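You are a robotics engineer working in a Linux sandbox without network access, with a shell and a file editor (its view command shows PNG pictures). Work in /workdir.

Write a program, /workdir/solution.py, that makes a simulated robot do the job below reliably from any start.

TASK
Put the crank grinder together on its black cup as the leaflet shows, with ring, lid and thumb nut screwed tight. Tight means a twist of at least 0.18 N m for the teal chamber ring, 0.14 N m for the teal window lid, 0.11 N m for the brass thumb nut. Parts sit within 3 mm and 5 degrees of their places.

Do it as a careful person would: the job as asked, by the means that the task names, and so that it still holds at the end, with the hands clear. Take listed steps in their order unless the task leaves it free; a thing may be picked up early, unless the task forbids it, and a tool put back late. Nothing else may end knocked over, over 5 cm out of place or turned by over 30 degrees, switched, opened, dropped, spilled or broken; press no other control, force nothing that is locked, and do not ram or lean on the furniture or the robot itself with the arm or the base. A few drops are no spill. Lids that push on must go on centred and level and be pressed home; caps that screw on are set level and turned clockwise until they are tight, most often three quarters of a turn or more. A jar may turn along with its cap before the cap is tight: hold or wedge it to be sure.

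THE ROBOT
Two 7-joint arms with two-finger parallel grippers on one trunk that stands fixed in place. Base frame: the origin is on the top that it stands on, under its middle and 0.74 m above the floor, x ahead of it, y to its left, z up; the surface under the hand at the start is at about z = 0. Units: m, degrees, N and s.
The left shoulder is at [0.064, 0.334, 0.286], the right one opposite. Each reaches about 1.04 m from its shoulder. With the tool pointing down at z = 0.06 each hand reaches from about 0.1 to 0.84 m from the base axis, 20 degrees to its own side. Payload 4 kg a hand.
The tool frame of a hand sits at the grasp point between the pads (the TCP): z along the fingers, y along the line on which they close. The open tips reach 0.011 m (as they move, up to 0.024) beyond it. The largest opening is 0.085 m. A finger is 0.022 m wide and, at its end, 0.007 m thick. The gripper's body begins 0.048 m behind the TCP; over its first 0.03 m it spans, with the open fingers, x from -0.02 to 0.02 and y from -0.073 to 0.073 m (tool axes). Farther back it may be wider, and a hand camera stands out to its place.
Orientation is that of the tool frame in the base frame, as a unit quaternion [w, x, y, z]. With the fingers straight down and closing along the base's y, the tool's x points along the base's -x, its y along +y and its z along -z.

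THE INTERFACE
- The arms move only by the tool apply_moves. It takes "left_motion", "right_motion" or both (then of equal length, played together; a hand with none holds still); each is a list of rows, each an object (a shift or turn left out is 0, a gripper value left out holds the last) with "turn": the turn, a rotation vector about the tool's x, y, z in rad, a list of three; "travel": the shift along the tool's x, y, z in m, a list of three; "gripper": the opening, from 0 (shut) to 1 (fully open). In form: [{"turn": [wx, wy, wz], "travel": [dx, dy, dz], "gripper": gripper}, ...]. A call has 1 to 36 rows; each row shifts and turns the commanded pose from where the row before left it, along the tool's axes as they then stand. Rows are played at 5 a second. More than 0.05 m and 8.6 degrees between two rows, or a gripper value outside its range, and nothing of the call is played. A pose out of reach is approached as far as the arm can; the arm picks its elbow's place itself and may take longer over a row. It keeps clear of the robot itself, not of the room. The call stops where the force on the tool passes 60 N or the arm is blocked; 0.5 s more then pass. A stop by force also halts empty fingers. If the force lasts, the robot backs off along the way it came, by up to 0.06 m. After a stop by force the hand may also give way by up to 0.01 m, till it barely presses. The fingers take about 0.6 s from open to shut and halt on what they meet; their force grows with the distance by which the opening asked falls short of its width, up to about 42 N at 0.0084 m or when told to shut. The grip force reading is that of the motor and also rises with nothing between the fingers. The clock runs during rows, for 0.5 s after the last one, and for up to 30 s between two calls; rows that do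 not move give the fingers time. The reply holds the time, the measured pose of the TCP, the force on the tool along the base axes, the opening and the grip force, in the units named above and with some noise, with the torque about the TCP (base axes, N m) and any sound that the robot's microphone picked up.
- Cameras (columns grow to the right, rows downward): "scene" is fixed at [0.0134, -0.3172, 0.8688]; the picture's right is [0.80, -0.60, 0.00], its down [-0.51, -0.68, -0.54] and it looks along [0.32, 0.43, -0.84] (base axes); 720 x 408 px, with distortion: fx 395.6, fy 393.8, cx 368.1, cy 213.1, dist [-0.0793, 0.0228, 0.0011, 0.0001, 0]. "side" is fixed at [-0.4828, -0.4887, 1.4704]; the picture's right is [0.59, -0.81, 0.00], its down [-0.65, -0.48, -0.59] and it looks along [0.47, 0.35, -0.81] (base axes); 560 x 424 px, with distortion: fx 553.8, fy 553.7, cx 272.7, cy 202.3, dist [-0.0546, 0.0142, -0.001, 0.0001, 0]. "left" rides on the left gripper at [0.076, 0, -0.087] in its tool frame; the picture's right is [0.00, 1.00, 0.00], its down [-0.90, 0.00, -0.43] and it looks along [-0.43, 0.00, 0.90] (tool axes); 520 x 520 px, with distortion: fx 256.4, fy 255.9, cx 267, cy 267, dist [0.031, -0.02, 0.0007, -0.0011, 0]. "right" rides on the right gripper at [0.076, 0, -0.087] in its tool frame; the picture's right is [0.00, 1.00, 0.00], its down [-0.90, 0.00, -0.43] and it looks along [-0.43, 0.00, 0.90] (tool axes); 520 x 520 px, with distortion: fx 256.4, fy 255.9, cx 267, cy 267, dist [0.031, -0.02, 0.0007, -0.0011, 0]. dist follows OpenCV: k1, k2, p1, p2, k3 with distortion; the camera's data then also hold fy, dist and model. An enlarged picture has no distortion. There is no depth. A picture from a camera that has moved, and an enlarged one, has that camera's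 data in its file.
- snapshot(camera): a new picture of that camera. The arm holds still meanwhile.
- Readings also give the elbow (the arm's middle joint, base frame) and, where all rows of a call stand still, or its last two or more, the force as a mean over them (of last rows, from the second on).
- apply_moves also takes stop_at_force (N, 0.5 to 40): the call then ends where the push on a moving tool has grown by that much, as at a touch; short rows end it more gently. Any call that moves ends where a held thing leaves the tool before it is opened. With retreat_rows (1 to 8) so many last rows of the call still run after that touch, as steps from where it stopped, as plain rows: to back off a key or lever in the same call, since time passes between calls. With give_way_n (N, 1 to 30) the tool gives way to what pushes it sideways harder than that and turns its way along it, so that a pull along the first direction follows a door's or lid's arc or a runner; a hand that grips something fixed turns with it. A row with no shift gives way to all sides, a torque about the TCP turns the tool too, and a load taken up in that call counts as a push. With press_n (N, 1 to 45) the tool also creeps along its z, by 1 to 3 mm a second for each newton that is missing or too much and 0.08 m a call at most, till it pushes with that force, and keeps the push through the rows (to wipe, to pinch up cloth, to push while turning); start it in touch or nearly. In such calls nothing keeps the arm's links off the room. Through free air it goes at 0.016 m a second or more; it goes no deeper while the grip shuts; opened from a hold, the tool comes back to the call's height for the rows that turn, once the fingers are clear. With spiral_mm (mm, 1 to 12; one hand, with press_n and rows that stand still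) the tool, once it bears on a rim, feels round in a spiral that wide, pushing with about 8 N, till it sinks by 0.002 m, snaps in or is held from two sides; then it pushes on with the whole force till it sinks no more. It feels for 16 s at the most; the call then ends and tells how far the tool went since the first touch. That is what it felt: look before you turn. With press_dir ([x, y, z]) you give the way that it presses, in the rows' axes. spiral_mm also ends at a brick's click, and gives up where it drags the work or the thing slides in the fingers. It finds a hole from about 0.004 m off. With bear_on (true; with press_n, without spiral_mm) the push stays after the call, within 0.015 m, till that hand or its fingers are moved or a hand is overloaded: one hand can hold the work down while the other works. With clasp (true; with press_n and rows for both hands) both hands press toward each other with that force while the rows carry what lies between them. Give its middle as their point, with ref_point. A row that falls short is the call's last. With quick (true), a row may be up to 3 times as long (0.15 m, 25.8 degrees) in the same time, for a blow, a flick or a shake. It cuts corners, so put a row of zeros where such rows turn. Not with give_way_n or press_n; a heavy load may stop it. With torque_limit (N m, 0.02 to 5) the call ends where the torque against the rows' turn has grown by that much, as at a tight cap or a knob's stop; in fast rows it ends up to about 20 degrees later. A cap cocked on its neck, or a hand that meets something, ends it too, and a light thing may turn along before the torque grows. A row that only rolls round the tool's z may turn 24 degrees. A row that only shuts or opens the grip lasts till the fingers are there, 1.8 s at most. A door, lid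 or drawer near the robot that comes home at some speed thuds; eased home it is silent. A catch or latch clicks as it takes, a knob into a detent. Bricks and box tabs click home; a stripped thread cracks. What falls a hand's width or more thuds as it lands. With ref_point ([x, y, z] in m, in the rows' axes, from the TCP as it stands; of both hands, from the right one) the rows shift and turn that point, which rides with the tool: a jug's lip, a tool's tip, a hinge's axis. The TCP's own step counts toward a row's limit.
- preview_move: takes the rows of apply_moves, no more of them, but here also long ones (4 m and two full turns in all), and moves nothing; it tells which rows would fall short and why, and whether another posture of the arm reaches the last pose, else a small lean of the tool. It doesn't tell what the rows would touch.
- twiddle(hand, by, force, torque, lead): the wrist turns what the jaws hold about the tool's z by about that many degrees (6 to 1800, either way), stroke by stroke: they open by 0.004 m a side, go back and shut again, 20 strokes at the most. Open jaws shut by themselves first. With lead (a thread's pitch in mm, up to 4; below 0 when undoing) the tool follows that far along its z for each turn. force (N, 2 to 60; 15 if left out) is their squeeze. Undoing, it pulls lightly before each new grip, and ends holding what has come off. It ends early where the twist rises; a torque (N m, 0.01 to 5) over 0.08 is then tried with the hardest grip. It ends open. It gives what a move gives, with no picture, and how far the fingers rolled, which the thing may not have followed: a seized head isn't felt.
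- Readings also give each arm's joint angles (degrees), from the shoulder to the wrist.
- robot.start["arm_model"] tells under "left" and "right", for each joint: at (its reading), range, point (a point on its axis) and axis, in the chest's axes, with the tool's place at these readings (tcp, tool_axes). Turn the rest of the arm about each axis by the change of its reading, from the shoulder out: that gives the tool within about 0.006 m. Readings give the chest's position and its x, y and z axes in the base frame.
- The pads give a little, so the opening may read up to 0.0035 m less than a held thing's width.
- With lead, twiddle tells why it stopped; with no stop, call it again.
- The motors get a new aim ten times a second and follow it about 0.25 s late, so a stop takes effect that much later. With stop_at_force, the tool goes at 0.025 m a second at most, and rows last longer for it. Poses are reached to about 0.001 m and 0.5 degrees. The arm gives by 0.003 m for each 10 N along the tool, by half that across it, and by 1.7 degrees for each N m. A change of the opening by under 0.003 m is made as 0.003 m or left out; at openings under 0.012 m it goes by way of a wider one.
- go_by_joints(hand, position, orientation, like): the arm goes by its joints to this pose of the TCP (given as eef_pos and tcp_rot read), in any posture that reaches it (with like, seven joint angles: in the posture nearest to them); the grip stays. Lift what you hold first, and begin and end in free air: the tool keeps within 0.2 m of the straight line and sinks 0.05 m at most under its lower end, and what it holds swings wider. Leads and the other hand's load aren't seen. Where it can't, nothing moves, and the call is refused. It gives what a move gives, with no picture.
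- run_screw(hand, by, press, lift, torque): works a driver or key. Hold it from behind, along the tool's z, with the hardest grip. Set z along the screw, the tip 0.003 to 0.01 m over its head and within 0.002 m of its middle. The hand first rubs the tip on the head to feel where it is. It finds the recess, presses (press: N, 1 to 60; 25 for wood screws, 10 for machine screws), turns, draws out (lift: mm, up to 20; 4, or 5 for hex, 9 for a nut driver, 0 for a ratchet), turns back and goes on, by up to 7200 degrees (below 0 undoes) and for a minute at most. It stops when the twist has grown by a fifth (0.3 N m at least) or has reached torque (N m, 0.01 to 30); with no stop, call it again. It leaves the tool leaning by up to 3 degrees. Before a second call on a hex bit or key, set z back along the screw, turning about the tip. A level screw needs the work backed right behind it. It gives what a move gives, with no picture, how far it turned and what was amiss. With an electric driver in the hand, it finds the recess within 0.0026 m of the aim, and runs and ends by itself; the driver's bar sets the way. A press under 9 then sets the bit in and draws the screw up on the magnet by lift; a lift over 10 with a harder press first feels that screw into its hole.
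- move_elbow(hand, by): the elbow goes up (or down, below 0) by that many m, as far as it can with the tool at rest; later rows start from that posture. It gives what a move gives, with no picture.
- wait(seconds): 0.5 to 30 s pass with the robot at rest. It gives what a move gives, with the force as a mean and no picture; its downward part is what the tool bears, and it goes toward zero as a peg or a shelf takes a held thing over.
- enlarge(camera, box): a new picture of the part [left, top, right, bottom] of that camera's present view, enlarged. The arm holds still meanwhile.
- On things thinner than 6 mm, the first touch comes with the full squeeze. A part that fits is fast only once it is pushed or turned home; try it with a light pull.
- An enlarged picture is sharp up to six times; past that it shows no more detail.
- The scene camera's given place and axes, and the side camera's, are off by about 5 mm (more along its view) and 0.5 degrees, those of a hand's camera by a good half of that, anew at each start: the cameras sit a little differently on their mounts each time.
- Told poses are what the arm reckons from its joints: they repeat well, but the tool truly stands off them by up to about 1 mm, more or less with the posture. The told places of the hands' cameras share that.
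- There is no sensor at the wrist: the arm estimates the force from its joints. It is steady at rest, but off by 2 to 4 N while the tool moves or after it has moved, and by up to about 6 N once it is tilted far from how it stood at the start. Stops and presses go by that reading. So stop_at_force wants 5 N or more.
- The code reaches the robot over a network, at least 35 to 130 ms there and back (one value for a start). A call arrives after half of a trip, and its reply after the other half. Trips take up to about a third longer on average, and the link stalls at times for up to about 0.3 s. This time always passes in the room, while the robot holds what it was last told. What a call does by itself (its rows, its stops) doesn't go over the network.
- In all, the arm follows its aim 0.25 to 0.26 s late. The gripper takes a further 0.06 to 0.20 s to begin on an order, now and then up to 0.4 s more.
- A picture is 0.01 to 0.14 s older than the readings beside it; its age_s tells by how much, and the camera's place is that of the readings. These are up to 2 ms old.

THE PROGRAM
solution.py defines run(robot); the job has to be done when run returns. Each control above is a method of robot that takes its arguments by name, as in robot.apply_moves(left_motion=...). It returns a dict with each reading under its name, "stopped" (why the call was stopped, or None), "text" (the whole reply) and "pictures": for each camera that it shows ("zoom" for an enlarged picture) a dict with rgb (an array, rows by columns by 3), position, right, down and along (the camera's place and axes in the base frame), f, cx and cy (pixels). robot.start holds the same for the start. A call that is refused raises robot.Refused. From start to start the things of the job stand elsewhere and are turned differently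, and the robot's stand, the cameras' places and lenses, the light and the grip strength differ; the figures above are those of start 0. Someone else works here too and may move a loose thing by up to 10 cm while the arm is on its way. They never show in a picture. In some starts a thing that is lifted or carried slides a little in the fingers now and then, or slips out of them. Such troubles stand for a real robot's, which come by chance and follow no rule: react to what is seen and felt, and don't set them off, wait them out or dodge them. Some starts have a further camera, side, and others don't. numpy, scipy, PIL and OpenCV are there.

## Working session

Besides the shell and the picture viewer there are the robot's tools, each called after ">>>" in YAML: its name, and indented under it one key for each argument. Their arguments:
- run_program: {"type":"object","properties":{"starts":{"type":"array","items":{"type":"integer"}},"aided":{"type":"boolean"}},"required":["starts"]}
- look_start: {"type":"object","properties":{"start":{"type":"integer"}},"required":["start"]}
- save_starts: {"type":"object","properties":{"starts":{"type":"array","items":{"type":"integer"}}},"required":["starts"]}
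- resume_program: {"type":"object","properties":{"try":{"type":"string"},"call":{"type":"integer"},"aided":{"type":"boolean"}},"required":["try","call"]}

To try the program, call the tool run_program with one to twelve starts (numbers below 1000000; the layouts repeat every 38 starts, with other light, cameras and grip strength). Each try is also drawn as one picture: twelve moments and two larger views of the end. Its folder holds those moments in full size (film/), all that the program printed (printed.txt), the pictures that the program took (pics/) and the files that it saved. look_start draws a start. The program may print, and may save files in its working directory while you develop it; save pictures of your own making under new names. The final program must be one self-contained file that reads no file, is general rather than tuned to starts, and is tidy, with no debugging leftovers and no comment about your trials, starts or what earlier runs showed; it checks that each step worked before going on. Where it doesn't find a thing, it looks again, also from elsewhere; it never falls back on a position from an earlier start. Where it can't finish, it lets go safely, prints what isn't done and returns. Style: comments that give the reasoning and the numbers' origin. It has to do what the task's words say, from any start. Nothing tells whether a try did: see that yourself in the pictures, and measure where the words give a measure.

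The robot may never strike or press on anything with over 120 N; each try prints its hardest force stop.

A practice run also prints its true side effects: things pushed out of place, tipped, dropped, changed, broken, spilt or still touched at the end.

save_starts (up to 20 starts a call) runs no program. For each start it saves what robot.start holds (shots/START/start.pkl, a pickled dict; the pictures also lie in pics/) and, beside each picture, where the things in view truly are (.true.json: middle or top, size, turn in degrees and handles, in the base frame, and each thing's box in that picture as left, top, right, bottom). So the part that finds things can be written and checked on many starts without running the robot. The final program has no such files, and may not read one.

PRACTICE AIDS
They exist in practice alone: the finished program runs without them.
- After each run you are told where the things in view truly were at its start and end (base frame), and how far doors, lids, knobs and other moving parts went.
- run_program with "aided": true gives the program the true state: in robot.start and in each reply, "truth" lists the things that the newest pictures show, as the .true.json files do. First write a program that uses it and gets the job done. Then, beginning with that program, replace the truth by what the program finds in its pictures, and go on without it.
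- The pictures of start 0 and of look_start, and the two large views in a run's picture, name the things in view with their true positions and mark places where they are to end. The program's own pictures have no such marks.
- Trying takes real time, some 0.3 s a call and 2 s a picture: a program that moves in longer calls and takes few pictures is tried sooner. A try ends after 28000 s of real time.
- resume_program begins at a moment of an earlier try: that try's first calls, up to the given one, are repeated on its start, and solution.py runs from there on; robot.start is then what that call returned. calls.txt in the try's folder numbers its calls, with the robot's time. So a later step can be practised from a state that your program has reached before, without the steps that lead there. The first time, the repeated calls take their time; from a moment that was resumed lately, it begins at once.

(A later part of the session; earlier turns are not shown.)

```bash
cd /workdir && cat src/h_survey.py src/i_bench.py
```

```text
# ---------------------------------------------------------------- finding things from afar

# The table is charted in cells of 2 mm, as far as the arms can reach down on it.
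CELL = 0.002
CHART = np.stack(np.meshgrid(np.arange(-0.36, 0.86, CELL), np.arange(-0.8, 0.8, CELL), [0.0], indexing="ij"), -1)[:, :, 0]

# The coloured drawings on the leaflet: mm to the left of its middle, and up from its foot.
DRAWINGS = {"black": [(163, 194), (137, 261), (62, 97), (-106, 103), (-71, 33), (-188, 69)],
            "yellow": [(81, 233), (-24, 130), (7, 101), (-71, 113), (-150, 69)],
            "teal": [(1, 214), (-25, 261), (162, 78), (-71, 66), (162, 42), (88, 44), (7, 43), (-79, 176), (-160, 172)],
            "red": [(-80, 226), (-106, 261)], "purple": [(-160, 219)]}
CARTON_HEIGHT = 0.09


class Overview:
    """A wide picture sorted by colour. `arms` are obstacles for the arms as they then stood."""

    def __init__(self, view, arms):
        self.view, self.arms = view, arms
        image = np.log(cv2.GaussianBlur(view.rgb.astype(np.float32), (0, 0), 0.7) + 4)
        # Colours count relative to the table's, which takes out the light and the camera's cast.
        near = CHART[::5, ::5][(np.abs(CHART[::5, ::5] - vec(0.25, 0, 0)) < vec(0.3, 0.45, 1)).all(-1)]
        pixels, covered = self.place(near)
        table = sample(image, pixels[covered][None])[0] if covered.sum() > 50 else image.reshape(-1, 3)
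        r, g, b = np.moveaxis(image - np.median(table, 0), -1, 0)
        masks = {"teal": (g - r > 0.3) & (b - g < 0.4), "red": r - g > 0.7, "purple": (b - g > 0.55) & (r - g > 0.1),
                 "yellow": (g - b > 0.3) & (np.abs(r - g) < 0.4),
                 "black": (np.maximum(np.maximum(r, g), b) < -0.8) & (np.abs(r - g) < 0.3) & (np.abs(g - b) < 0.45),
                 "carton": (r - b > 0.2) & (r - b < 1.0) & (r - g > 0.03) & (r - g < 0.45) & (r > -0.7)}
        self.masks = {colour: mask.astype(np.float32) for colour, mask in masks.items()}

    def place(self, points):
        """The pixels of the points, and which are in the picture. The open fingers begin at 58 %
        of a hand camera's height."""
        pixels = self.view.project(points)
        last = self.view.size[1] * (1.0 if self.view.tool is None else 0.58)
        return pixels, self.view.shows(pixels) & (pixels[..., 1] < last)

    def chart(self, colour, height, known=()):
        """The colour's mask laid out on the level at that height, and where the picture covers it.
        The drums `known` are blanked out."""
        mask, (pixels, covered) = self.masks[colour].copy(), self.place(CHART + height * UP)
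        for rims in known:
            grown = rims + 0.003 * np.sign(rims - rims.mean(0)) + 0.08 * (rims - rims.mean(0))
            cv2.fillConvexPoly(mask, cv2.convexHull(self.view.project(grown).astype(np.int32)), 0)
        return (sample(mask, pixels) > 0.5) & covered, covered

    def sees(self, point, furniture):
        """Whether a part's breadth about the point is in the picture and in plain sight."""
        points = point + 0.02 * toward(np.arange(0, 360, 90.0))
        lines = points + np.linspace(0, 1, 60)[:, None, None] * (self.view.origin - points)
        return self.place(points)[1].all() and all(thing(lines).min() > 0 for thing in furniture + self.arms)

    def patches(self, part, furniture, floor=0.0, known=(), upright=True):
        """Middles of the patches in plain sight that have the colour and breadth of the part, for
        a part at the height `floor`."""
        height = floor + part.patch[2]
        # A part on its side shows no more than its height, and something may hide half of that.
        least = part.patch[0] if upright else min(part.patch[0], part.height / 2)
        mask = cv2.morphologyEx(self.chart(part.colour, height, known)[0].astype(np.uint8), cv2.MORPH_CLOSE, np.ones((3, 3)))
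        found = []
        for outline in cv2.findContours(mask, cv2.RETR_EXTERNAL, cv2.CHAIN_APPROX_SIMPLE)[0]:
            (column, row), sides, _ = cv2.minAreaRect(outline)
            short, long = (np.sort(sides) + 1) * CELL
            point = CHART[0, 0] + CELL * vec(row, column, 0)
            # A slanting view draws a patch out by up to the part's height.
            if least < short < part.patch[1] and 0.7 * part.patch[0] < long < part.patch[1] + floor + part.height:
                if self.sees(point + height * UP, furniture):
                    found.append(point)
        return np.array(found).reshape(-1, 3)


def find_leaflet(overviews):
    """The easel whose drawings fall on their colours in most pictures, and how many do."""
    def score(feet, yaw, blurred):
        total = np.zeros(len(feet))
        slope = np.sin(BOARD_LEAN) * toward(yaw) + np.cos(BOARD_LEAN) * UP
        for overview, masks in zip(overviews, blurred):
            facing = (feet - overview.view.origin) @ np.cross(slope, toward(yaw + 90.0)) < -0.05
            for colour, places in DRAWINGS.items():
                pixels, covered = overview.place(feet[:, None] + MM * np.array(places) @ np.array([toward(yaw + 90.0), slope]))
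                total += (sample(masks[colour], pixels) * covered).sum(1) * facing
        return total

    foot, yaw = vec(0.45, 0, 0), 0.0
    for blur, span, step, turns in ((2, vec(0.4, 0.6), 0.012, np.arange(-100, 101, 4.0)),
                                    (4, vec(0.02, 0.02), 0.002, np.arange(-6, 6.1, 0.75))):
        blurred = [{colour: cv2.GaussianBlur(o.masks[colour], (0, 0), blur) for colour in DRAWINGS} for o in overviews]
        feet = foot + np.stack(np.meshgrid(*(np.arange(-s, s, step) for s in span), [0.0]), -1).reshape(-1, 3)
        scores = np.array([score(feet, yaw + turn, blurred) for turn in turns])
        i, j = np.unravel_index(scores.argmax(), scores.shape)
        foot, yaw = feet[j], yaw + turns[i]
    return foot, yaw, scores.max()


def find_cartons(overviews, furniture):
    """Centre, yaw and size of boxes round the cells that have a carton's colour, at the height
    of its top, in most of the pictures that see them."""
    votes, voters = np.zeros((2,) + CHART.shape[:2])
    coarse = CHART[4::8, 4::8] + CARTON_HEIGHT * UP
    for overview in overviews:
        mask, covered = overview.chart("carton", CARTON_HEIGHT)
        lines = coarse + np.linspace(0, 0.8, 16)[:, None, None, None] * (overview.view.origin - coarse)
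        free = np.min([thing(lines).min(0) for thing in furniture + overview.arms], 0)
        covered &= cv2.resize(free, CHART.shape[1::-1]) > 0.01
        votes, voters = votes + (mask & covered), voters + covered
    mask = ((votes > 0.7 * voters) & (CHART[..., 0] < 0.7)).astype(np.uint8)
    # Specks go first; then the 48 mm tape, which bright light bleaches, is bridged.
    for operation, cells in ((cv2.MORPH_OPEN, 9), (cv2.MORPH_CLOSE, 31)):
        mask = cv2.morphologyEx(mask, operation, np.ones((cells, cells)))
    boxes = []
    for outline in cv2.findContours(mask, cv2.RETR_EXTERNAL, cv2.CHAIN_APPROX_SIMPLE)[0]:
        (column, row), (width, depth), angle = cv2.minAreaRect(outline)
        if width * depth * CELL ** 2 > 0.006:
            boxes.append((CHART[0, 0] + vec(row * CELL, column * CELL, CARTON_HEIGHT / 2), -angle, (depth * CELL, width * CELL, CARTON_HEIGHT)))
    return boxes


def candidates(part, overviews, furniture, floor=0.0, known=(), upright=True):
    """Places of the part's patches, best first: those on which the pictures agree."""
    patches = [overview.patches(part, furniture, floor, known, upright) for overview in overviews]
    rated = []
    for point in np.concatenate(patches):
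        near = [found[norm(found - point) < 0.022] for found in patches]
        middle = np.concatenate(near).mean(0)
        against = sum(len(found) == 0 and o.sees(middle + (floor + part.patch[2]) * UP, furniture) for found, o in zip(near, overviews))
        rated.append((sum(len(found) > 0 for found in near) - 0.7 * against, middle))
    places = []
    for _, point in sorted(rated, key=lambda pair: -pair[0]):
        if all(norm(point - place) > 0.025 for place in places):
            places.append(point)
    return places


# ---------------------------------------------------------------- keeping track of the table

# An idle hand waits high up at its own side, with its camera on the middle of the table.
PARK = {hand: pose_at(vec(0.39, 0.48 * side, 0.4), 70 * side, -15) for hand, side in SIDE.items()}
# Lookouts for the left hand (x, y, yaw, pitch), mirrored for the right. Together the first four
# see all that the arms can reach; the others see behind the arms' feet, the trunk and the cartons.
LOOKOUTS = (((0.36, 0.46, 0, -20), (0.27, 0.15, 0, -15), (0.33, 0.12, 0, 20), (0.36, 0.46, 0, 15)),
            ((0.2, 0.62, 60, -15), (0.5, 0.3, 0, 0), (0.42, 0.0, -30, -5), (0.1, 0.1, -90, 0)))
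CAMERA = vec(0.076, 0, -0.087)
# Finger tips and carried parts pass at this height: just over the tallest loose part (41 mm).
OVERHEAD = 0.048
# How far from the middle of its patch of colour a fallen part is looked for.
STRAY = 0.022


def leeway(part, rise=0.001, tilt=0.0):
    """How far a fit may stray from its guess: shifts in m, turns in rad. Only the crank has a yaw."""
    return 0.002, 0.002, rise, tilt, tilt, 0.05 * (part is CRANK)


class Bench:
    """What stands where, and the looking that keeps this up to date."""

    def __init__(self, robot):
        self.rig = Rig(robot)
        self.eyes = Eyes(self.rig)
        # Until the furniture is found, all space up to the leaflet's top counts as taken.
        self.furniture = [lambda p: p[..., 2] - BOARD_LENGTH * np.cos(BOARD_LEAN) - 0.01]
        self.explored = False
        self.spots = {}    # part: where it was last seen
        self.built = []    # the parts of the stack, from the cup up
        self.held = {}     # hand: the part in it, and its spot in the tool frame
        self.stations = {}    # hand that holds the stack from the side: the pose it came in from

    @property
    def site(self):
        return self.spots[CUP].point * LEVEL

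    @property
    def marker(self):
        """The topmost broad part of the stack, by which the stack is seen."""
        return [part for part in self.built if part not in (CRANK, NUT)][-1]

    def obstacles(self, parts):
        return self.furniture + [thing for part in parts for thing in part.obstacles(self.spots[part])]

    def others(self, *but):
        return [part for part in self.spots if part not in but]

    def load(self, hand):
        return self.held[hand][0].balls(self.held[hand][1]) if hand in self.held else None

    def record(self, part, spot):
        """Notes where a part is; a part of the stack takes the whole stack with it."""
        if part in self.built:
            for other in self.built:
                old = self.spots[other]
                self.spots[other] = Spot(np.r_[spot.point[:2], old.point[2]], old.axes)
        self.spots[part] = spot

    def convincing(self, fit, part, share=GLIMPSED):
        """On the stack the crank hides a quarter of the lid's edges, and the nut as much of the crank's."""
        covered = part in (LID, CRANK) and ORDER[ORDER.index(part) + 1] in self.built
        return fit.support >= (FAINT if covered else share)

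    def parked(self, hand):
        return norm(self.rig.pose(hand)[:3] - PARK[hand][:3]) < 0.015

    def park(self, hand):
        rig, obstacles = self.rig, self.obstacles(self.spots)
        if self.parked(hand):
            return
        arrived = not rig.flipped(hand) and rig.travel(hand, PARK[hand], obstacles)
        # Rows let the elbow wander sideways; a move by joints puts it back on top.
        if not (arrived and abs(rig.joints(hand)[2]) < 25) and not rig.leap(hand, PARK[hand], obstacles) and not arrived:
            raise Trouble(f"the {hand} arm finds no way out")

    def sight(self, poses, point, but=None):
        """A penalty for poses from which furniture, the robot or the stack would hide the point."""
        cameras = poses[:, :3] + axes_of(poses) @ CAMERA
        lines = point + np.linspace(0.15, 1, 8)[:, None, None] * (cameras - point)
        things = self.obstacles([part for part in self.built if part is not but]) + self.rig.body
        return 300 * np.minimum(np.min([thing(lines).min(0) for thing in things], 0) - 0.025, 0)

    def go(self, hands, poses, gap, parts, bonus=0.0, alone=True, flip=False):
        """Of rows of poses (row, pose, 6), picks the best that one of the hands can go through
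        clear of the parts, and brings that hand to the row's first pose. Returns hand and row."""
        rig, obstacles = self.rig, self.obstacles(parts)
        marks = np.array([rig.rate(hand, poses, gap, obstacles, self.load(hand), flip) - self.parked(hand) for hand in hands]) + bonus
        for attempt in range(8):
            which, row = np.unravel_index(marks.argmax(), marks.shape)
            if marks[which, row] == -np.inf:
                break
            hand, load, goal = hands[which], self.load(hands[which]), poses[row, 0]
            if alone:
                self.park(OTHER[hand])
            # A load passes over the loose parts; it need not keep its distance from them too.
            way = self.obstacles(self.spots if load is None else self.built)
            if not flip and rig.travel(hand, goal, way, load, list(poses[row, 1:])):
                return hand, row
            if load is None and rig.leap(hand, goal, way, list(poses[row, 1:]), flip):
                return hand, row
            marks[which, norm(wrap(poses[:, 0, 3:] - goal[3:])) < 22] = -np.inf
        raise Trouble("no arm finds a clear way there")

    def look_at(self, point, distance, but=None, earlier=()):
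        """Points a hand's fingers at the point from about that distance, with its camera 12 cm
        from where the earlier views were taken if it can. Returns the hand."""
        choices = np.array([(yaw, pitch, more) for yaw in range(0, 360, 20) for pitch in (0, -25, 25) for more in (0, 0.08)], float)
        poses = np.array([backed(pose_at(point, yaw, pitch), distance + more) for yaw, pitch, more in choices])
        bonus = self.sight(poses, point, but) - np.abs(choices[:, 1]) / 10 - 30 * choices[:, 2]
        for view in earlier:
            bonus += 100 * np.minimum(norm((poses[:, :3] + axes_of(poses) @ CAMERA - view.origin)[:, :2]) - 0.12, 0)
        return self.go(HANDS, poses[:, None], FULL_GAP, self.spots, bonus)[0]

    def overview(self, hand):
        picture = self.rig.call("snapshot", camera=hand)["pictures"][hand]
        return Overview(View(picture, self.rig.pose(hand), self.eyes.mounts.get(hand)), self.rig.limbs(hand))

    def survey(self, lookouts):
        """Overviews from those of the lookouts that the arms can get to."""
        overviews = []
        for hand in sorted(HANDS, key=self.parked):
            self.park(OTHER[hand])
            for x, y, yaw, pitch in lookouts:
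                if self.rig.travel(hand, pose_at(vec(x, y * SIDE[hand], 0.4), yaw * SIDE[hand], pitch), self.furniture):
                    overviews.append(self.overview(hand))
        return overviews

    def explore(self):
        """Finds the furniture, calibrates the hand cameras and finds the eight parts."""
        overviews = [Overview(View(self.rig.robot.start["pictures"]["scene"]), self.rig.limbs())]
        for hand in HANDS:
            self.rig.shift(hand, max(0.315 - self.rig.pose(hand)[2], 0) * UP, 0.03)
        # The hand that is farther out on its own side leaves first, so that their ways don't cross.
        for hand in sorted(HANDS, key=lambda hand: -SIDE[hand] * self.rig.pose(hand)[1]):
            self.park(hand)
        for lookouts in LOOKOUTS:
            overviews += self.survey(lookouts)
            foot, yaw, matches = find_leaflet(overviews)
            if matches > 16:
                break
        else:
            raise Trouble("the leaflet was not found")
        self.furniture = [easel(foot - 0.004 * toward(yaw), yaw)]
        self.furniture += [block(*box) for box in find_cartons(overviews, self.furniture + self.rig.body)]
        for hand in sorted(HANDS, key=self.parked):
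            if hand not in self.eyes.mounts:
                self.calibrate(hand, overviews)
        for part in ORDER:
            self.locate(part, overviews)
        self.explored = True

    def calibrate(self, hand, overviews):
        """Views a broad round part from both sides, from straight above and from higher up."""
        stations = ((-100, 0.075, 0), (0, 0.07, 0.07), (0, 0.135, 0), (100, 0.075, 0))
        choices = []
        for part in (CUP, RING, LID, PLATE):
            for point in candidates(part, overviews, self.furniture + self.rig.body)[:2 if part.colour == "teal" else 1]:
                yaws = heading(point - self.rig.arms[hand].shoulder) + vec(0, -30, 30, -60, 60)
                poses = np.array([[pose_at(point + height * UP - back * toward(yaw + turn), yaw + turn)
                                   for turn, height, back in stations] for yaw in yaws])
                marks = self.rig.rate(hand, poses, FULL_GAP, self.furniture) - 0.1 * np.arange(len(yaws))
                # The camera serves best where it was calibrated: in front of the robot.
                choices.append((marks.max() - 20 * norm(point - vec(0.3, 0, 0)), part, point, poses[marks.argmax()]))
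        for _, part, point, poses in sorted(choices, key=lambda choice: -choice[0]):
            try:
                fits = []
                for pose in poses:
                    self.go([hand], pose[None, None], FULL_GAP, [])
                    guesses = standing(point).variants(np.arange(-0.014, 0.0141, 0.002))
                    fits.append(self.eyes.fit(hand, part, guesses, 0.018, leeway(part, 0.003)))
                    if fits[-1].support < SEEN:
                        raise Trouble(f"this is not the {part.name}")
                    point = fits[-1].spot.point * LEVEL
                return self.eyes.calibrate(hand, fits)
            except Trouble as trouble:
                print(f"Calibrating on the {part.name} failed: {trouble}.")
        raise Trouble(f"the {hand} camera could not be calibrated")

    def inspect(self, part, point):
        """Looks closely at a patch of the part's colour; True if it is the part."""
        floor = self.spots[part].point[2] if part in self.built else 0.0
        point = point + floor * UP
        hand = self.look_at(point + part.patch[2] * UP, 0.1, but=part)
        # The crank's patch is its knob, and its arm may point any way from there.
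        if part is CRANK:
            guesses = [standing(point - CRANK_ARM * toward(yaw), yaw) for yaw in np.arange(0, 360, 4.0)]
        else:
            guesses = [standing(point + by) for by in np.vstack([0 * UP, 0.008 * toward(np.arange(0, 360, 60))])]
        fit = self.eyes.fit(hand, part, guesses, 0.012, leeway(part))
        if self.convincing(fit, part, SEEN):
            self.record(part, standing(np.r_[fit.spot.point[:2], floor], fit.spot.yaw))
            return True
        return False

    def examine(self, part, point):
        """Looks from three sides for a part that may lie any way up, near a point on what bears
        it; True if it is there."""
        middle, views = point + part.patch[2] * UP, []
        for _ in range(3):
            views.append(self.eyes.zoom(self.look_at(middle, 0.1, earlier=views), middle[None], STRAY + part.span))
        spot, support, _ = find_lying(part, views, point, STRAY)
        # Seen from its side, the nut's chamfers are brass on brass.
        if support < (FAINT if part is NUT and 45 < spot.tilt < 135 else GLIMPSED):
            return False
        flat = spot.tilt < 4 and spot.point[2] < 0.003
        self.spots[part] = standing(spot.point * LEVEL, spot.yaw) if flat else spot
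        return True

    def searches(self, near):
        """Ever wider sets of overviews: round a place, then of the whole table, then from elsewhere."""
        if near is not None:
            try:
                yield [self.overview(self.look_at(near * LEVEL + 0.12 * UP, 0.18))]
            except Trouble:
                pass
        for lookouts in LOOKOUTS:
            yield self.survey(lookouts)

    def rests(self, part, point):
        """The point at each height at which the part could lie there: on the table, on another
        loose part, or on the stack."""
        heights = [other.top(self.spots[other]) for other in self.others(*self.built) if norm((self.spots[other].point - point)[:2]) < 0.04]
        if self.built and norm((self.site - point)[:2]) < 0.04:
            heights += [part.seat + part.thread, self.marker.top(self.spots[self.marker])]
        return [point * LEVEL + height * UP for height in [0.0] + heights]

    def locate(self, part, overviews=None, near=None):
        """Finds a part, or the stack by its marker, trying the patches near `near` first. Once the
        work has begun, a loose part may have fallen, and may lie on another."""
        if part in self.built:
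            floor, upright, others = self.spots[part].point[2], True, self.others(*self.built)
        else:
            self.spots.pop(part, None)
            floor, upright, others = 0.0, not self.explored, self.others()
        # The shadows in any part look black.
        known = [rims for other in others if part.colour in (other.colour, "black") for rims in self.spots[other].place(other.drums)]
        tried = []
        for overviews in chain([overviews] if overviews else [], self.searches(near)):
            places = candidates(part, overviews, self.furniture + self.rig.body, floor, known, upright)[:4]
            if near is not None:
                places = sorted(places + [near * LEVEL], key=lambda point: norm((point - near)[:2]) > 0.15)
            if not upright:
                places = [point for place in places for point in self.rests(part, place)]
            for point in places:
                # Each place gets a second look, from the next set of overviews, but no third.
                if sum(norm(point - other) < 0.012 for other in tried) < 2:
                    tried.append(point)
                    try:
                        if self.inspect(part, point) if upright else self.examine(part, point):
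                            return
                    except Trouble as trouble:
                        print(f"A look for the {part.name} failed: {trouble}.")
        raise Trouble(f"the {part.name} was not found")

    def refresh(self):
        """Finds those loose parts anew whose place the parked hands' cameras show empty."""
        for hand in HANDS:
            self.park(hand)
        overviews = [self.overview(hand) for hand in HANDS]
        hiding = self.obstacles(self.built) + self.rig.body
        for part in self.others(*self.built):
            point = self.spots[part].place(part.middle)
            seeing = [overview for overview in overviews if overview.sees(point, hiding)]
            if seeing and not any((norm((overview.patches(part, hiding, upright=False) - point)[:, :2]) < 0.015).any() for overview in seeing):
                self.locate(part, overviews, point)
```

```bash
cd /workdir && cat src/j_hands.py src/k_build.py
```

```text
# ---------------------------------------------------------------- picking and setting down

# Where things may be stood: between the arms and before the leaflet, so on the table.
SITES = np.stack(np.meshgrid(np.arange(0.14, 0.47, 0.02), np.arange(-0.2, 0.21, 0.02), [0.0]), -1).reshape(-1, 3)
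# A push that means a touch; the reading wanders by up to 4 N while the arm moves.
TOUCH = 6.0
# The jaws open this much wider than a part, to come down round it and to let go of it.
APPROACH, LET_GO = 0.018, 0.014


class Handling(Bench):
    """Taking parts up and standing them down again."""

    def grasp(self, grip, spot, yaw, pitch=0.0):
        """The pads meet the part 6 mm behind their tips, but their corner stays 1.5 mm off the table."""
        point, lean = spot.place(grip.point), np.radians(pitch)
        point[2] = max(point[2], 0.0015 + 0.006 * np.cos(lean) + 0.011 * abs(np.sin(lean)))
        return grip_pose(point, yaw, pitch, grip.width, 0.006)

    def ways_to_take(self, part, spot):
        """Grip, yaw and pitch for each way. The jaws close along a level line, which on a tilted
        round part has to be the one across its axis."""
        axis, ways = spot.axes[:, 2], []
        stands = spot.tilt < STANDING
        for grip in (part.grip, part.spare) if part is CRANK else (part.grip if stands else part.spare,):
            if not grip.round:
                yaws = heading(spot.axes[:, 1]) + vec(90, -90) if abs(spot.axes[2, 1]) < 0.3 else []
            else:
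                yaws = heading(axis) + (np.arange(0, 360, 10.0) if abs(axis[2]) > 0.97 else vec(0, 180))
            ways += [(grip, yaw, pitch) for yaw in yaws for pitch in (range(-36, 37, 12) if stands else range(-66, 67, 6))]
        return ways

    def pick(self, part):
        """Takes a loose part and lifts it over the others. Returns the hand, and whether that holds
        it ready to be put on: by its own grip, with both upright."""
        rig = self.rig
        for _ in range(5):
            if part not in self.spots:
                self.locate(part)
            spot = self.spots[part]
            ways = self.ways_to_take(part, spot)
            goals = [self.grasp(grip, spot, yaw, pitch) for grip, yaw, pitch in ways]
            poses = np.array([[shifted(goal, (OVERHEAD + 0.014 - way[0].point[2]) * UP), goal] for way, goal in zip(ways, goals)])
            # The nearer the hand is to the part's axis, the more upright it can stand the part down.
            askew = np.degrees(np.arccos(np.clip(-axes_of(poses[:, 1])[:, :, 2] @ spot.axes[:, 2], -1, 1)))
            ready = np.array([grip is part.grip and pitch == 0 and spot.tilt < STANDING for grip, _, pitch in ways])
            bonus = self.sight(poses[:, 0], spot.point, part) + 7 * ready - askew / 5
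            hand, row = self.go(HANDS, poses, ways[0][0].width + APPROACH, self.others(part), bonus)
            turns = np.outer([0, -3, 3, -6, 6] if part is CRANK else [0], UP)
            fit = self.eyes.fit(hand, part, spot.variants(turns=turns), 0.008, leeway(part))
            if fit.support < (GLIMPSED if spot.tilt < STANDING else FAINT):
                self.locate(part, near=spot.place(part.middle))
                continue
            seen = self.spots[part] = Spot(np.r_[fit.spot.point[:2], spot.point[2]], fit.spot.axes)
            grip, yaw, pitch = ways[row]
            goal = self.grasp(grip, seen, yaw + wrap(seen.yaw - spot.yaw) * ready[row], pitch)
            rig.set_gap(hand, grip.width + APPROACH)
            rig.line(hand, raised(goal, rig.aims[hand][2]))
            rig.settle(hand)
            if not rig.line(hand, goal, 0.005, stop_at_force=2 * TOUCH):
                rig.set_gap(hand, SHUT)
                if self.grips(hand, grip.width):
                    self.held[hand] = part, self.spots.pop(part).within(rig.pose(hand))
                    rig.shift(hand, OVERHEAD * UP, 0.012)
                    return hand, ready[row]
                rig.set_gap(hand, grip.width + APPROACH)
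            self.rise(hand)
            self.locate(part, near=spot.place(part.middle))
        raise Trouble(f"the {part.name} could not be picked up")

    def grips(self, hand, width):
        """The pads give by up to 3.5 mm."""
        return -0.0035 < self.rig.gap(hand) - width < 0.0025

    def empty(self, hand):
        """Whether the fingers have shut on nothing: the thinnest grip is the rotor's 12 mm collar."""
        return self.rig.gap(hand) < 0.003

    def top(self, parts):
        return max([part.top(self.spots[part]) for part in parts] + [OVERHEAD])

    def rise(self, hand):
        """Straight up until the finger tips are over everything near them, and fully open."""
        point = self.rig.aims[hand][:3]
        near = [part for part, spot in self.spots.items() if norm((spot.point - point)[:2]) < 0.09]
        self.rig.shift(hand, max(self.top(near) + 0.012 + reach(self.rig.gap(hand)) - point[2], 0) * UP, 0.015)
        self.rig.set_gap(hand, FULL_GAP)
        self.rig.settle(hand)

    def carried(self, hand):
        return self.held[hand][1].carried(self.rig.pose(hand))

    def regard(self, hand):
        """Measures how the part sits in the fingers; returns whether it could. The part can only
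        slide along the pads and turn about the line between them."""
        part, guess = self.held[hand][0], self.carried(hand)
        if self.empty(hand):
            raise Trouble(f"the {part.name} has left the fingers")
        closing = axes_of(self.rig.pose(hand))[:, 1]
        for scope, share in ((1, SEEN), (3, GLIMPSED)):
            guesses = guess.variants(0.003 * np.arange(-scope, scope + 1), np.arange(-12 * scope, 12 * scope + 1, 3.0)[:, None] * closing)
            fit = self.eyes.fit(hand, part, guesses, 0.003 * scope, leeway(part, 0.002, 0.05))
            if fit.support >= share:
                # Seen face on, a round part hardly shows its tilt: in doubt it has not turned.
                kept = refine([fit.tracer], guess, leeway(part, 0.002, 0.02))
                spot = kept if fit.tracer.support(kept) > fit.support - 0.03 else fit.spot
                self.held[hand] = part, spot.within(self.rig.pose(hand))
                return True
        return False

    def lower(self, hand, goal):
        """Lowers the held part toward the pose, 2 mm past it at most, until it touches. Returns
        how far above the pose the hand came to rest."""
        rig = self.rig
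        rig.settle(hand)
        height = np.inf
        # A stop counts once a second push gets no farther: the force reading can stop a move by itself.
        while rig.line(hand, shifted(goal, -0.002 * UP), 0.0015, stop_at_force=TOUCH) and rig.pose(hand)[2] < height - 0.001:
            height = rig.pose(hand)[2]
            if height < goal[2] + 0.001:
                break
        return rig.pose(hand)[2] - goal[2]

    def release(self, hand):
        part, spot = self.held[hand][0], self.carried(hand)
        self.rig.set_gap(hand, self.rig.gap(hand) + LET_GO)
        del self.held[hand]
        self.record(part, standing(spot.point, spot.yaw if part is CRANK else 0.0))

    def placing(self, hand, point, yaw, lean):
        """The pose that rests the held part on the point, as upright as it gets with the hand
        leaning by `lean` at most."""
        part, inside = self.held[hand]
        pose = inside.level(point, yaw)
        if norm(pose[4:]) > lean:
            pose[4:] *= lean / norm(pose[4:])
            spot = inside.carried(pose)
            pose[:3] += part.resting(spot.axes, point).point - spot.point
        return pose

    def land(self, hand, point, lean=90.0):
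        """Brings the held part down from above the point until it rests there, and leaves it."""
        part = self.held[hand][0]
        self.regard(hand)
        goal = self.placing(hand, point, self.rig.aims[hand][3], lean)
        self.rig.line(hand, shifted(goal, 0.012 * UP), 0.01)
        self.lower(hand, goal)
        spot = self.carried(hand)
        self.release(hand)
        self.record(part, Spot(np.r_[self.spots[part].point[:2], point[2]], self.spots[part].axes))
        self.rise(hand)
        if spot.tilt > STANDING:
            self.locate(part, near=spot.place(part.middle))

    def set_down(self, hand, points, bonus):
        """Stands the held part on the best of the points. The hand's bulk keeps it from leaning by more
        than 45 to 70 degrees. A part left tilted falls upright if its weight is inside its lower rim:
        up to 76 degrees for the flat ones, 52 for the tall ones. Failing that it is laid on its side,
        4 degrees past level so that it sinks back, and is righted from there next time."""
        self.regard(hand)
        part, inside = self.held[hand]
        needed, limit = norm(inside.level(points[0], 0.0)[4:]), 52 if part in (RING, LID, NUT) else 76
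        costs = {lean: (needed - lean) / 3 + 20 * (needed - lean > limit) for lean in np.minimum(np.arange(30, 73, 6), needed)}
        if needed > 94:
            costs[needed - 94] = 30
        ways = list(product(range(len(points)), np.arange(0, 360, 30.0), costs))
        goals = [self.placing(hand, points[index], yaw, lean) for index, yaw, lean in ways]
        poses = np.array([[shifted(goal, height * UP) for height in (OVERHEAD, 0.001)] for goal in goals])
        bonus = np.array([bonus[index] - costs[lean] for index, _, lean in ways])
        index, _, lean = ways[self.go([hand], poses, self.rig.gap(hand) + LET_GO, self.spots, bonus)[1]]
        self.land(hand, points[index], lean if lean < needed else needed + 15)

    def room(self, points, parts):
        """Distance of points on the table from the furniture and these parts."""
        return np.min([thing(points + 0.005 * UP) for thing in self.obstacles(parts) + self.rig.body], 0)

    def put_aside(self, hand):
        """Stands the held part in a free place that the arms reach upright, 6 cm clear of the work."""
        room = self.room(SITES, self.spots)
        if self.built:
            room = np.minimum(room, norm(SITES - self.site) - 0.06)
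        marks = 150 * np.minimum(room, 0.08) - 20 * norm(SITES - vec(0.3, 0, 0))
        best = np.argsort(-marks)[:16]
        self.set_down(hand, SITES[best], marks[best])

    def fetch(self, part):
        """Gets the part into a hand, ready to be put on; one that lies over or in a tight corner
        goes by way of a free place. Returns the hand."""
        for _ in range(5):
            hand, ready = self.pick(part)
            if ready:
                return hand
            self.put_aside(hand)
        raise Trouble(f"the {part.name} can't be taken upright")


# ---------------------------------------------------------------- building the stack

# The wrist rolls 175 degrees to either side of having its camera away from the shoulder.
STROKE = 280.0
# Beside a holding hand the turning one keeps within this many degrees of facing the same way.
SWAY = 30.0
# The arm gives 1 mm for 1.8 N, so a pose 4 mm too low presses with about 7 N.
PRESS = 0.004
# Pitches of the holding hand. At 80 degrees its body clears the table with the pads 60 mm up.
STACK_PITCH, KNOB_PITCH = 80.0, 85.0


def stack_grip(point, yaw):
    return grip_pose(point, yaw, STACK_PITCH, CUP.width, 0.01)


def knob_grip(site, yaw, ahead=0.0):
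    """The holder faces the shaft across the knob, with its 22 mm pads just over the crank's arm.
    The knob may stand some degrees ahead of that line, counter-clockwise."""
    return grip_pose(site + (CRANK.seat + 0.02) * UP - CRANK_ARM * toward(yaw + ahead), yaw, KNOB_PITCH, KNOB_WIDTH, 0.01)


class Building(Handling):
    """Choosing where to build, and putting each part on."""

    def bearing(self, hand):
        return heading(self.site - self.rig.arms[hand].shoulder)

    def holds(self, part, site):
        """Ways for one hand to hold the stack from the side while the other turns the part: the
        holder's poses short of and at its grip, and each holder's bonus.

        The cup turns on the table long before a thread is tight, and the jaws are too bulky to
        take it there, so for ring and lid the stack is lifted, as little as will do. For the nut
        it is the crank's knob that has to be held."""
        rig = self.rig
        extras = [0.0] if part is NUT else [0.0, 0.015, 0.03, 0.05]
        ways = np.array([(yaw, extra) for yaw in np.arange(0, 360, 10.0) for extra in extras])
        grips = np.array([knob_grip(site, yaw) if part is NUT else stack_grip(site + (0.06 + extra) * UP, yaw) for yaw, extra in ways])
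        tops = np.array([[pose_at(site + 0.125 * UP, yaw + turn) for turn in np.linspace(-SWAY - 5, SWAY + 5, 7)] for yaw, _ in ways])
        bonus = []
        for holder in HANDS:
            turner = OTHER[holder]
            # The two forearms and upper arms, the last twelve balls of each, have to pass each other too.
            (a, a_radii), (b, b_radii) = (rig.arms[hand].balls(rig.arms[hand].upright(poses, hand == holder), FULL_GAP)
                                          for hand, poses in ((holder, grips), (turner, tops[:, 3])))
            apart = (norm(a[:, -12:, None] - b[:, None, -12:]) - a_radii[-12:, None] - b_radii[-12:]).min((1, 2))
            marks = np.repeat(rig.rate(turner, tops[::len(extras)], RING.width + LET_GO, self.furniture), len(extras))
            bonus.append(np.where(apart > 0.03, marks + 30 * np.minimum(apart, 0.15) - 100 * ways[:, 1] - 19.5, -np.inf))
        # The grip is tried 12 mm to either side as well: the knob or the stack may stand that far off.
        aside = 0.012 * toward(ways[:, 0] + 90)
        return np.array([[backed(grip, 0.06), grip, shifted(grip, by), shifted(grip, -by)] for grip, by in zip(grips, aside)]), np.array(bonus)

    def rate_site(self, site):
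        """The least of the marks for the work that is done there, 15 at best."""
        marks = []
        loose = self.obstacles(self.others(CUP))
        for hand in HANDS:
            yaws = heading(site - self.rig.arms[hand].shoulder) + STROKE * np.linspace(-0.5, 0.5, 15)
            poses = np.array([[pose_at(site + height * UP, yaw) for yaw in yaws for height in (0.02, 0.14)]])
            marks.append(self.rig.rate(hand, poses, RING.width + LET_GO, loose)[0])
        for part, obstacles in ((RING, loose), (NUT, self.furniture)):
            poses, bonus = self.holds(part, site)
            marks.append((np.array([self.rig.rate(hand, poses, FULL_GAP, obstacles, flip=True) for hand in HANDS]) + bonus).max())
        return min(marks) - 150 * max(0.065 - self.room(site, self.others(CUP)), 0)

    def choose_site(self):
        """The cup's own place if there is room to work there, else the first place that has."""
        site, best = self.site, self.rate_site(self.site) + 1
        order = 20 * norm(SITES - vec(0.3, 0, 0)) - 150 * np.minimum(self.room(SITES, self.others(CUP)), 0.075)
        for other in SITES[np.argsort(order)[:40]]:
            if best > 9.5:
                break
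            site, best = max((site, best), (other, self.rate_site(other)), key=lambda pair: pair[1])
        if best == -np.inf:
            raise Trouble("there is no place where both arms can work")
        return site

    def place_cup(self):
        if CUP not in self.spots:
            self.locate(CUP)
        site = self.choose_site()
        if norm(site - self.spots[CUP].point) > 0.001 or self.spots[CUP].tilt > 0:
            hand = self.fetch(CUP) if self.spots[CUP].tilt > STANDING else self.pick(CUP)[0]
            self.set_down(hand, site[None], [0.0])
        if self.spots[CUP].tilt > STANDING:
            raise Trouble("the cup does not stand")
        self.built = [CUP]

    def see_stack(self, hand):
        """Measures where the stack stands."""
        fit = self.eyes.fit(hand, self.marker, [self.spots[self.marker]], 0.008, leeway(self.marker))
        if not self.convincing(fit, self.marker):
            raise Trouble("the stack is not where it was")
        self.record(self.marker, standing(np.r_[fit.spot.point[:2], self.spots[self.marker].point[2]]))
        return fit

    def shaft_yaw(self, fit):
        """The turn of the rotor's square, from the picture in which the stack was measured."""
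        tracer, yaws = Tracer(fit.tracer.view, SHAFT), np.arange(0, 90, 1.0)
        scores = [np.sqrt(np.minimum(tracer.profiles(standing(self.spots[ROTOR].point, yaw), 1)[3], 0.15)).mean() for yaw in yaws]
        return yaws[np.argmax(scores)]

    def deliveries(self, hand):
        """For each yaw the poses beside the stack (low, high, and with the camera over the stack)
        and over it, where the crank may need 45 degrees either way to meet its square."""
        part, inside = self.held[hand]
        top, aside, swing = self.top(self.built) + 0.012, 0.08 + CRANK_ARM * (part is CRANK), 45 * (part is CRANK)
        return np.array([[inside.level(self.site + height * UP - back * toward(yaw), yaw + turn) for height, back, turn in
                          ((OVERHEAD, aside, 0), (top, aside, 0), (top, 0.07, 0), (top, 0, swing), (top, 0, -swing))]
                         for yaw in self.bearing(hand) + (STROKE / 2 - swing) * np.linspace(1, -1, 15)])

    def put_on(self, part):
        """Sets a part on the stack; one with a thread gets its first turn with that."""
        rig, hand = self.rig, self.fetch(part)
        poses = self.deliveries(hand)
        # A thread gets the longest first stroke from the first of the yaws.
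        row = self.go([hand], poses, part.width + LET_GO, self.built, -0.05 * np.arange(len(poses)))[1]
        rig.glide(hand, polyline(poses[row, :3], 0.015))
        for _ in range(4):
            fit = self.see_stack(hand)
            if not self.regard(hand) or self.carried(hand).tilt > 15:
                raise Trouble(f"the {part.name} has shifted too far in the fingers")
            inside, aside = self.held[hand][1], rig.aims[hand].copy()
            yaw, top = aside[3], max(self.carried(hand).point[2], self.top(self.built) + 0.01)
            if part is CRANK:
                yaw += wrap(self.shaft_yaw(fit) - inside.carried(inside.level(self.site, yaw)).yaw, 90.0)
            rig.line(hand, inside.level(self.site + top * UP, yaw), 0.015)
            rig.settle(hand)
            rig.line(hand, inside.level(self.site + (top - 0.007) * UP, yaw), 0.004)
            # A part that misses its bore or pin stands at least 3 mm high.
            if self.lower(hand, inside.level(self.site + (part.seat + part.thread) * UP, yaw)) < 0.002:
                break
            rig.shift(hand, (top - self.carried(hand).point[2]) * UP, 0.005)
            rig.line(hand, aside, 0.015)
        else:
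            raise Trouble(f"the {part.name} does not go on")
        if self.empty(hand):
            raise Trouble(f"the {part.name} has left the fingers")
        if part.thread:
            self.spots[part] = self.carried(hand)
            self.built.append(part)
            self.turn(hand, STROKE)
            self.release(hand)
        else:
            self.release(hand)
            self.rise(hand)
            self.check(hand, part)
            self.built.append(part)

    def see_top(self, hand, part):
        """Measures the place, height and tilt of a part on the stack."""
        if part is CRANK:
            # Until the nut holds it, the crank hangs toward its knob by 5 to 10 degrees.
            guesses = [guess for yaw in np.arange(0, 360, 6.0) for guess in
                       standing(self.site + part.seat * UP, yaw).variants(turns=np.outer([0, 5, 10], toward(yaw + 90)))]
        else:
            guesses = standing(self.site + part.seat * UP).variants(np.arange(-0.002, part.thread + 0.0041, 0.002))
        fit = self.eyes.fit(hand, part, guesses, 0.005, leeway(part, 0.003, 0.03))
        if not self.convincing(fit, part):
            raise Trouble(f"the {part.name} is not seen on the stack")
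        return fit.spot

    def check(self, hand, part):
        """The task allows 3 mm and 5 degrees; a fit is good to 1 mm and 1 degree."""
        spot = self.see_top(hand, part)
        # A loose crank hangs askew; one that has missed its square stands 8 mm high.
        height, tilt = (0.004, 14) if part is CRANK and NUT not in self.built else (0.002, 4)
        if abs(spot.point[2] - part.seat) > height or spot.tilt > tilt:
            raise Trouble(f"the {part.name} does not sit home")
        self.spots[part] = standing(self.site + part.seat * UP, spot.yaw)

    def roll_room(self, hand):
        return self.rig.roll_room(hand, self.obstacles(self.others(*self.built)))

    def turn(self, hand, angle):
        """Turns the held part clockwise about its own axis, as far as the wrist allows, and presses it down."""
        rig, axis = self.rig, self.carried(hand).point
        angle = min(angle, self.roll_room(hand)[1])
        pressed = shifted(rig.aims[hand], -PRESS * UP)
        stopped = rig.glide(hand, [turned(pressed, axis, -step) for step in np.linspace(0, angle, int(angle / 8) + 2)])
        rig.relax(hand)
        if stopped:
            raise Trouble(f"turning was stopped: {stopped}")
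```

```bash
cd /workdir && cat src/l_screw.py src/m_job.py dev/e13.py dev/build.sh
```

```text
# ---------------------------------------------------------------- screwing

class Screwing(Building):
    """Running threads down with one hand and tightening them with two."""

    def roll(self, hand, angle):
        """Rolls the open hand counter-clockwise, in the longer rows that a plain roll may have."""
        count = int(abs(angle) / 20) + 1
        self.rig.play(hand, [{"turn": [0.0, 0.0, -np.radians(angle) / count]}] * count + [{}])
        self.rig.settle(hand)

    def roll_to(self, hand, yaw):
        self.roll(hand, wrap(yaw - self.rig.aims[hand][3]))

    def rewind(self, hand, stroke):
        """Sets the open hand upright and rolls it so that a stroke lies in the middle of its range."""
        self.rig.line(hand, pose_at(self.rig.aims[hand][:3], self.rig.aims[hand][3]))
        back, ahead = self.roll_room(hand)
        self.roll(hand, min((back - ahead + stroke) / 2, back))

    def hover(self, hands, yaws, alone=True):
        """Brings one of the hands over the stack, with room to sway about one of the yaws."""
        point = self.site + (self.top(self.built) + 0.03) * UP
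        poses = np.array([[pose_at(point, yaw + turn) for turn in (SWAY, SWAY + 5, 0, -SWAY - 5)] for yaw in yaws])
        return self.go(hands, poses, FULL_GAP, self.spots, alone=alone)[0]

    def take_top(self, hand, part):
        """Shuts the fingers, which stand round or over the top part, on it. Returns how far it
        stands above its seat."""
        rig = self.rig
        guesses = standing(self.site + part.seat * UP).variants(np.arange(-0.002, part.thread + 0.0041, 0.002))
        fit = self.eyes.fit(hand, part, guesses, 0.005, leeway(part, 0.003))
        if not self.convincing(fit, part):
            raise Trouble(f"the {part.name} is not seen on the stack")
        self.record(part, fit.spot)
        rig.set_gap(hand, part.width + LET_GO)
        goal = self.grasp(part.grip, fit.spot, rig.aims[hand][3])
        rig.line(hand, raised(goal, rig.aims[hand][2]))
        rig.line(hand, goal, 0.008)
        rig.set_gap(hand, SHUT)
        if not self.grips(hand, part.width):
            rig.set_gap(hand, part.width + LET_GO)
            raise Trouble(f"the fingers missed the {part.name}")
        self.held[hand] = part, fit.spot.within(rig.pose(hand))
        return fit.spot.point[2] - part.seat

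    def run_down(self, part):
        """Screws with one hand until the part sinks no more. The table's friction holds the stack
        against a free thread, and lets it turn along once the part is seated."""
        near = [hand for hand in HANDS if norm(self.rig.aims[hand][:3] - self.spots[part].point) < 0.05]
        hand = near[0] if near else self.hover(HANDS, range(0, 360, 30))
        lead, heights = part.pitch * STROKE / 360, [np.inf, np.inf]
        for _ in range(int(part.thread / lead) + 5):
            self.rewind(hand, STROKE)
            heights.append(self.take_top(hand, part))
            self.turn(hand, STROKE)
            self.release(hand)
            if heights[-1] < 0.3 * lead or heights[-3] - heights[-1] < 0.5 * lead:
                break
        self.rise(hand)
        if heights[-1] > part.thread - 0.001:
            self.built.remove(part)
            raise Trouble(f"the {part.name}'s thread does not catch")

    def take_stations(self, part):
        """Brings the holder up to the stack from the side and the turner over it, with its camera
        away from the holder. Returns them and the holder's grip."""
        self.refresh()
        poses, bonus = self.holds(part, self.site)
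        gap = KNOB_WIDTH + 0.025 if part is NUT else FULL_GAP
        holder, row = self.go(HANDS, poses, gap, self.others(*self.built), bonus, flip=True)
        self.rig.set_gap(holder, gap)
        self.stations[holder], grip = poses[row, :2]
        return holder, self.hover([OTHER[holder]], [grip[3]], alone=False), grip

    def back_off(self, holder):
        self.rig.set_gap(holder, self.rig.gap(holder) + 0.025)
        self.rig.line(holder, self.stations.pop(holder), 0.015)

    def wind(self, turner, sweep, piece, twist):
        """Turns clockwise piece by piece, and yields the twists that were felt so far."""
        axis, felt = self.carried(turner).point, []
        for _ in range(int(sweep / piece)):
            self.rig.glide(turner, [turned(self.rig.aims[turner], axis, -piece * share) for share in (0.5, 1)])
            felt.append(twist())
            yield felt

    def tighten(self, part):
        """Tightens the ring against the cup or the lid against the ring, with the stack lifted."""
        rig = self.rig
        holder, turner, grip = self.take_stations(part)
        # The pads are 22 mm broad: at these heights on the stack they touch the one part below.
        pad = 0.002 if part is RING else 0.03
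        self.take_top(turner, part)
        rig.shift(turner, ((grip - stack_grip(self.site, grip[3]))[2] - pad) * UP, 0.008)
        if not self.regard(turner):
            raise Trouble("the stack has shifted in the fingers")
        rig.line(holder, stack_grip(self.carried(turner).point + (pad - part.seat) * UP, grip[3]), 0.01)
        rig.set_gap(holder, SHUT)
        if not self.grips(holder, CUP.width):
            raise Trouble("the holding hand missed the stack")
        for stroke in range(8):
            if stroke:
                rig.set_gap(turner, part.width + LET_GO)
                self.roll_to(turner, grip[3] + SWAY)
                rig.set_gap(turner, SHUT)
            rig.call("wait", seconds=0.5)
            rest = rig.state[turner + "_torque"][2]
            # The turning wrist reads up to 0.2 N m too much, so it takes 0.65 N m once, or 0.38 N m
            # for 12 degrees on end: that is where a weak grip slips on the rim.
            if any(felt[-1] > 0.65 or sum(felt[-6:]) > 6 * 0.38
                   for felt in self.wind(turner, 2 * SWAY, 2, lambda: rig.state[turner + "_torque"][2] - rest)):
                break
        else:
            raise Trouble(f"the {part.name} does not get tight")
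        self.back_off(holder)
        self.land(turner, self.site + part.seat * UP)
        self.check(turner, part)
        self.park(turner)
        self.park(holder)

    def present_knob(self, turner, yaw):
        """Brings the knob round to face a holder with that yaw: the seated nut takes the crank
        along. Returns by how many degrees it is still ahead."""
        for _ in range(6):
            self.see_stack(turner)
            self.spots[CRANK] = standing(self.site + CRANK.seat * UP, self.see_top(turner, CRANK).yaw)
            # The aim is 5 degrees past the holder, since centring the crank brings the knob back.
            ahead = (self.spots[CRANK].yaw - yaw - 165) % 360 - 15
            if ahead < 5:
                self.hover([turner], [yaw], alone=False)
                return ahead
            self.rewind(turner, min(ahead + 5, STROKE))
            self.take_top(turner, NUT)
            self.turn(turner, min(ahead + 5, STROKE))
            self.release(turner)
            self.rise(turner)
        raise Trouble("the knob does not come round")

    def centre_crank(self, holder, turner, cage):
        """The square leaves the crank 5.3 degrees of play either way, and the seated nut has clamped
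        it at the clockwise end. So the nut is eased and, while it presses the rotor still, the holder
        goes to `cage`: 5.4 degrees take up its own slack, 4 move the crank, tightening adds the rest."""
        rig = self.rig
        rig.shift(turner, -PRESS * UP)
        rig.glide(turner, [turned(rig.aims[turner], self.site, angle) for angle in np.linspace(0, 30, 8)[1:]])
        rig.line(holder, cage, 0.001)

    def tighten_nut(self):
        """Tightens the nut against the crank. Jaws that stand loosely round the knob, as a cage,
        bear a plain force, and that force times the crank's arm is the twist."""
        rig = self.rig
        holder, turner, grip = self.take_stations(NUT)
        ahead = self.present_knob(turner, grip[3])
        grip, cage = (knob_grip(self.site, grip[3], ahead + more) for more in (0, 9.5))
        rig.line(holder, backed(grip, 0.035), 0.01)
        rig.line(holder, grip, 0.007)
        rig.set_gap(holder, SHUT)
        if not self.grips(holder, KNOB_WIDTH):
            raise Trouble("the holding hand missed the knob")
        rig.set_gap(holder, KNOB_WIDTH + 0.004)

        def twist():
            return CRANK_ARM * np.cross(toward(rig.pose(holder)[3]), rig.state[holder + "_wrist_force"])[2]

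        most = 0.0
        for stroke in range(6):
            # Short strokes with the jaws across the crank: slipping pads would let the nut walk out.
            self.roll_to(turner, grip[3] + (22 if stroke else -8))
            rest = twist()
            self.take_top(turner, NUT)
            if not stroke:
                self.centre_crank(holder, turner, cage)
            for felt in self.wind(turner, 45, 5, lambda: twist() - rest):
                # The holder has just moved in the first stroke, which leaves its reading up to 4 N off.
                most = max(most, felt[-1]) if stroke else 0.0
                if most > 0.22:
                    break
            rig.relax(turner)
            self.release(turner)
            if most > 0.22:
                break
        self.back_off(holder)
        self.rise(turner)
        if most < 0.13:
            raise Trouble("the nut does not get tight")
        self.check(turner, NUT)
        self.check(turner, CRANK)
        self.park(turner)
        self.park(holder)


# ---------------------------------------------------------------- the job

TRIES = 10


class Job(Screwing):
    """The leaflet's steps in their order, and what is done when one goes wrong."""

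    def mount(self, part):
        if not self.built:
            self.place_cup()
        if part not in self.built:
            self.put_on(part)
        if part.thread:
            self.run_down(part)
            self.tighten_nut() if part is NUT else self.tighten(part)

    def let_go(self):
        """Stands down what the hands hold and takes them out of the way."""
        rig = self.rig
        # Fingers from which a part has slipped take a second to shut.
        rig.call("wait", seconds=1.0)
        for hand in list(self.stations):
            # A holder may bear the lifted stack, so the turner takes that over first.
            if OTHER[hand] in self.held:
                rig.set_gap(OTHER[hand], SHUT)
            self.back_off(hand)
        for hand, (part, _) in list(self.held.items()):
            spot = self.carried(hand)
            if self.empty(hand):
                del self.held[hand]
                self.record(part, standing(spot.point * LEVEL + part.seat * (part in self.built) * UP, spot.yaw))
            elif part not in self.built:
                rig.shift(hand, max(self.top(self.built) + 0.012 - spot.point[2], 0) * UP, 0.005)
                self.put_aside(hand)
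            elif spot.point[2] > part.seat + part.thread + 0.005:
                self.land(hand, self.site + part.seat * UP)
            else:
                self.release(hand)
        for hand in HANDS:
            if not rig.flipped(hand):
                self.rise(hand)
        for hand in sorted(HANDS, key=rig.flipped):
            self.park(hand)

    def recover(self, part):
        """Frees the hands, and finds the part in question and the stack anew."""
        self.let_go()
        if part in self.spots and part not in self.built:
            self.locate(part, near=self.spots[part].place(part.middle))
            # A part that has come to rest on the stack hides it.
            if self.spots[part].point[2] > 0.012:
                return
        if self.built:
            self.locate(self.marker, near=self.site)
        # A bare cup that has been moved can still be stood in a better place.
        if self.built == [CUP]:
            self.built = []

    def assemble(self):
        """Returns the parts that are not done."""
        for index, part in enumerate(ORDER):
            for attempt in range(TRIES):
                try:
                    if attempt:
                        self.recover(part)
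                    if not self.explored:
                        self.explore()
                    self.mount(part)
                    break
                except Trouble as trouble:
                    print(f"At the {part.name}: {trouble}.")
            else:
                return ORDER[index:]
        return ()


def run(robot):
    job = Job(robot)
    left = job.assemble()
    if not left:
        print("The grinder is assembled and its three threads are tight.")
        return
    try:
        job.let_go()
    except Trouble as trouble:
        print(f"Letting go: {trouble}.")
    print("Not done: " + ", ".join(part.name for part in left) + ".")

def topple(j,part,p0=-42,p1=64):
    rig=j.rig
    hand,_=j.pick(part); j.put_aside(hand)
    spot=j.spots[part]; grip=part.spare; rows=[]
    for yaw in np.arange(0,360,30.):
        g=j.grasp(grip,spot,yaw,p0); ins=spot.within(g); e=pose_at(g[:3],yaw,p1); s2=ins.carried(e)
        e[:3]+=part.resting(s2.axes,spot.place(part.middle)*LEVEL).point-s2.point
        rows.append([shifted(g,0.05*UP),g,shifted(g,0.05*UP),shifted(e,0.05*UP),shifted(e,0.001*UP)])
    rows=np.array(rows)
    hand,row=j.go(HANDS,rows,grip.width+APPROACH,j.others(part)); r=rows[row]
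    rig.set_gap(hand,grip.width+APPROACH); rig.line(hand,r[1],0.006); rig.set_gap(hand,SHUT); j.grips(hand,grip.width)
    j.held[hand]=part,j.spots.pop(part).within(rig.pose(hand))
    rig.line(hand,r[2],0.012); rig.line(hand,r[3],0.012); rig.line(hand,shifted(r[4],0.008*UP),0.01); j.lower(hand,r[4])
    j.release(hand); j.rise(hand)
def _run(robot):
    j=Job(robot); j.explore()
    k=int(abs(robot.start['left_joint angles'][0])*10)%8
    for part in ORDER[k:]+ORDER[:k]:
        try: topple(j,part,*((-42,64) if part is not NUT else (-42,55)))
        except Trouble as t: log('topple',part.name,t)
        t0=j.rig.state['time_s']; msg=''; tilts=[]
        for attempt in range(4):
            try:
                j.recover(part); tilts.append(TRUTH[part.name]['tilt'])
                j.put_aside(j.fetch(part)); j.eyes.zoom(j.look_at(j.spots[part].point,0.1),j.spots[part].point[None],.04); msg+=f" OK true {TRUTH[part.name]['tilt']}"; break
            except Trouble as t: msg+=f' <{t}>'
        print(part.name,tilts,msg,round(j.rig.state['time_s']-t0))
#!/bin/bash
# usage: dev/build.sh [extra dev files]  -> solution.py
cd /workdir; cat src/[a-y]_*.py "$@" > solution.py; python3 -m py_compile solution.py && wc -l solution.py
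```

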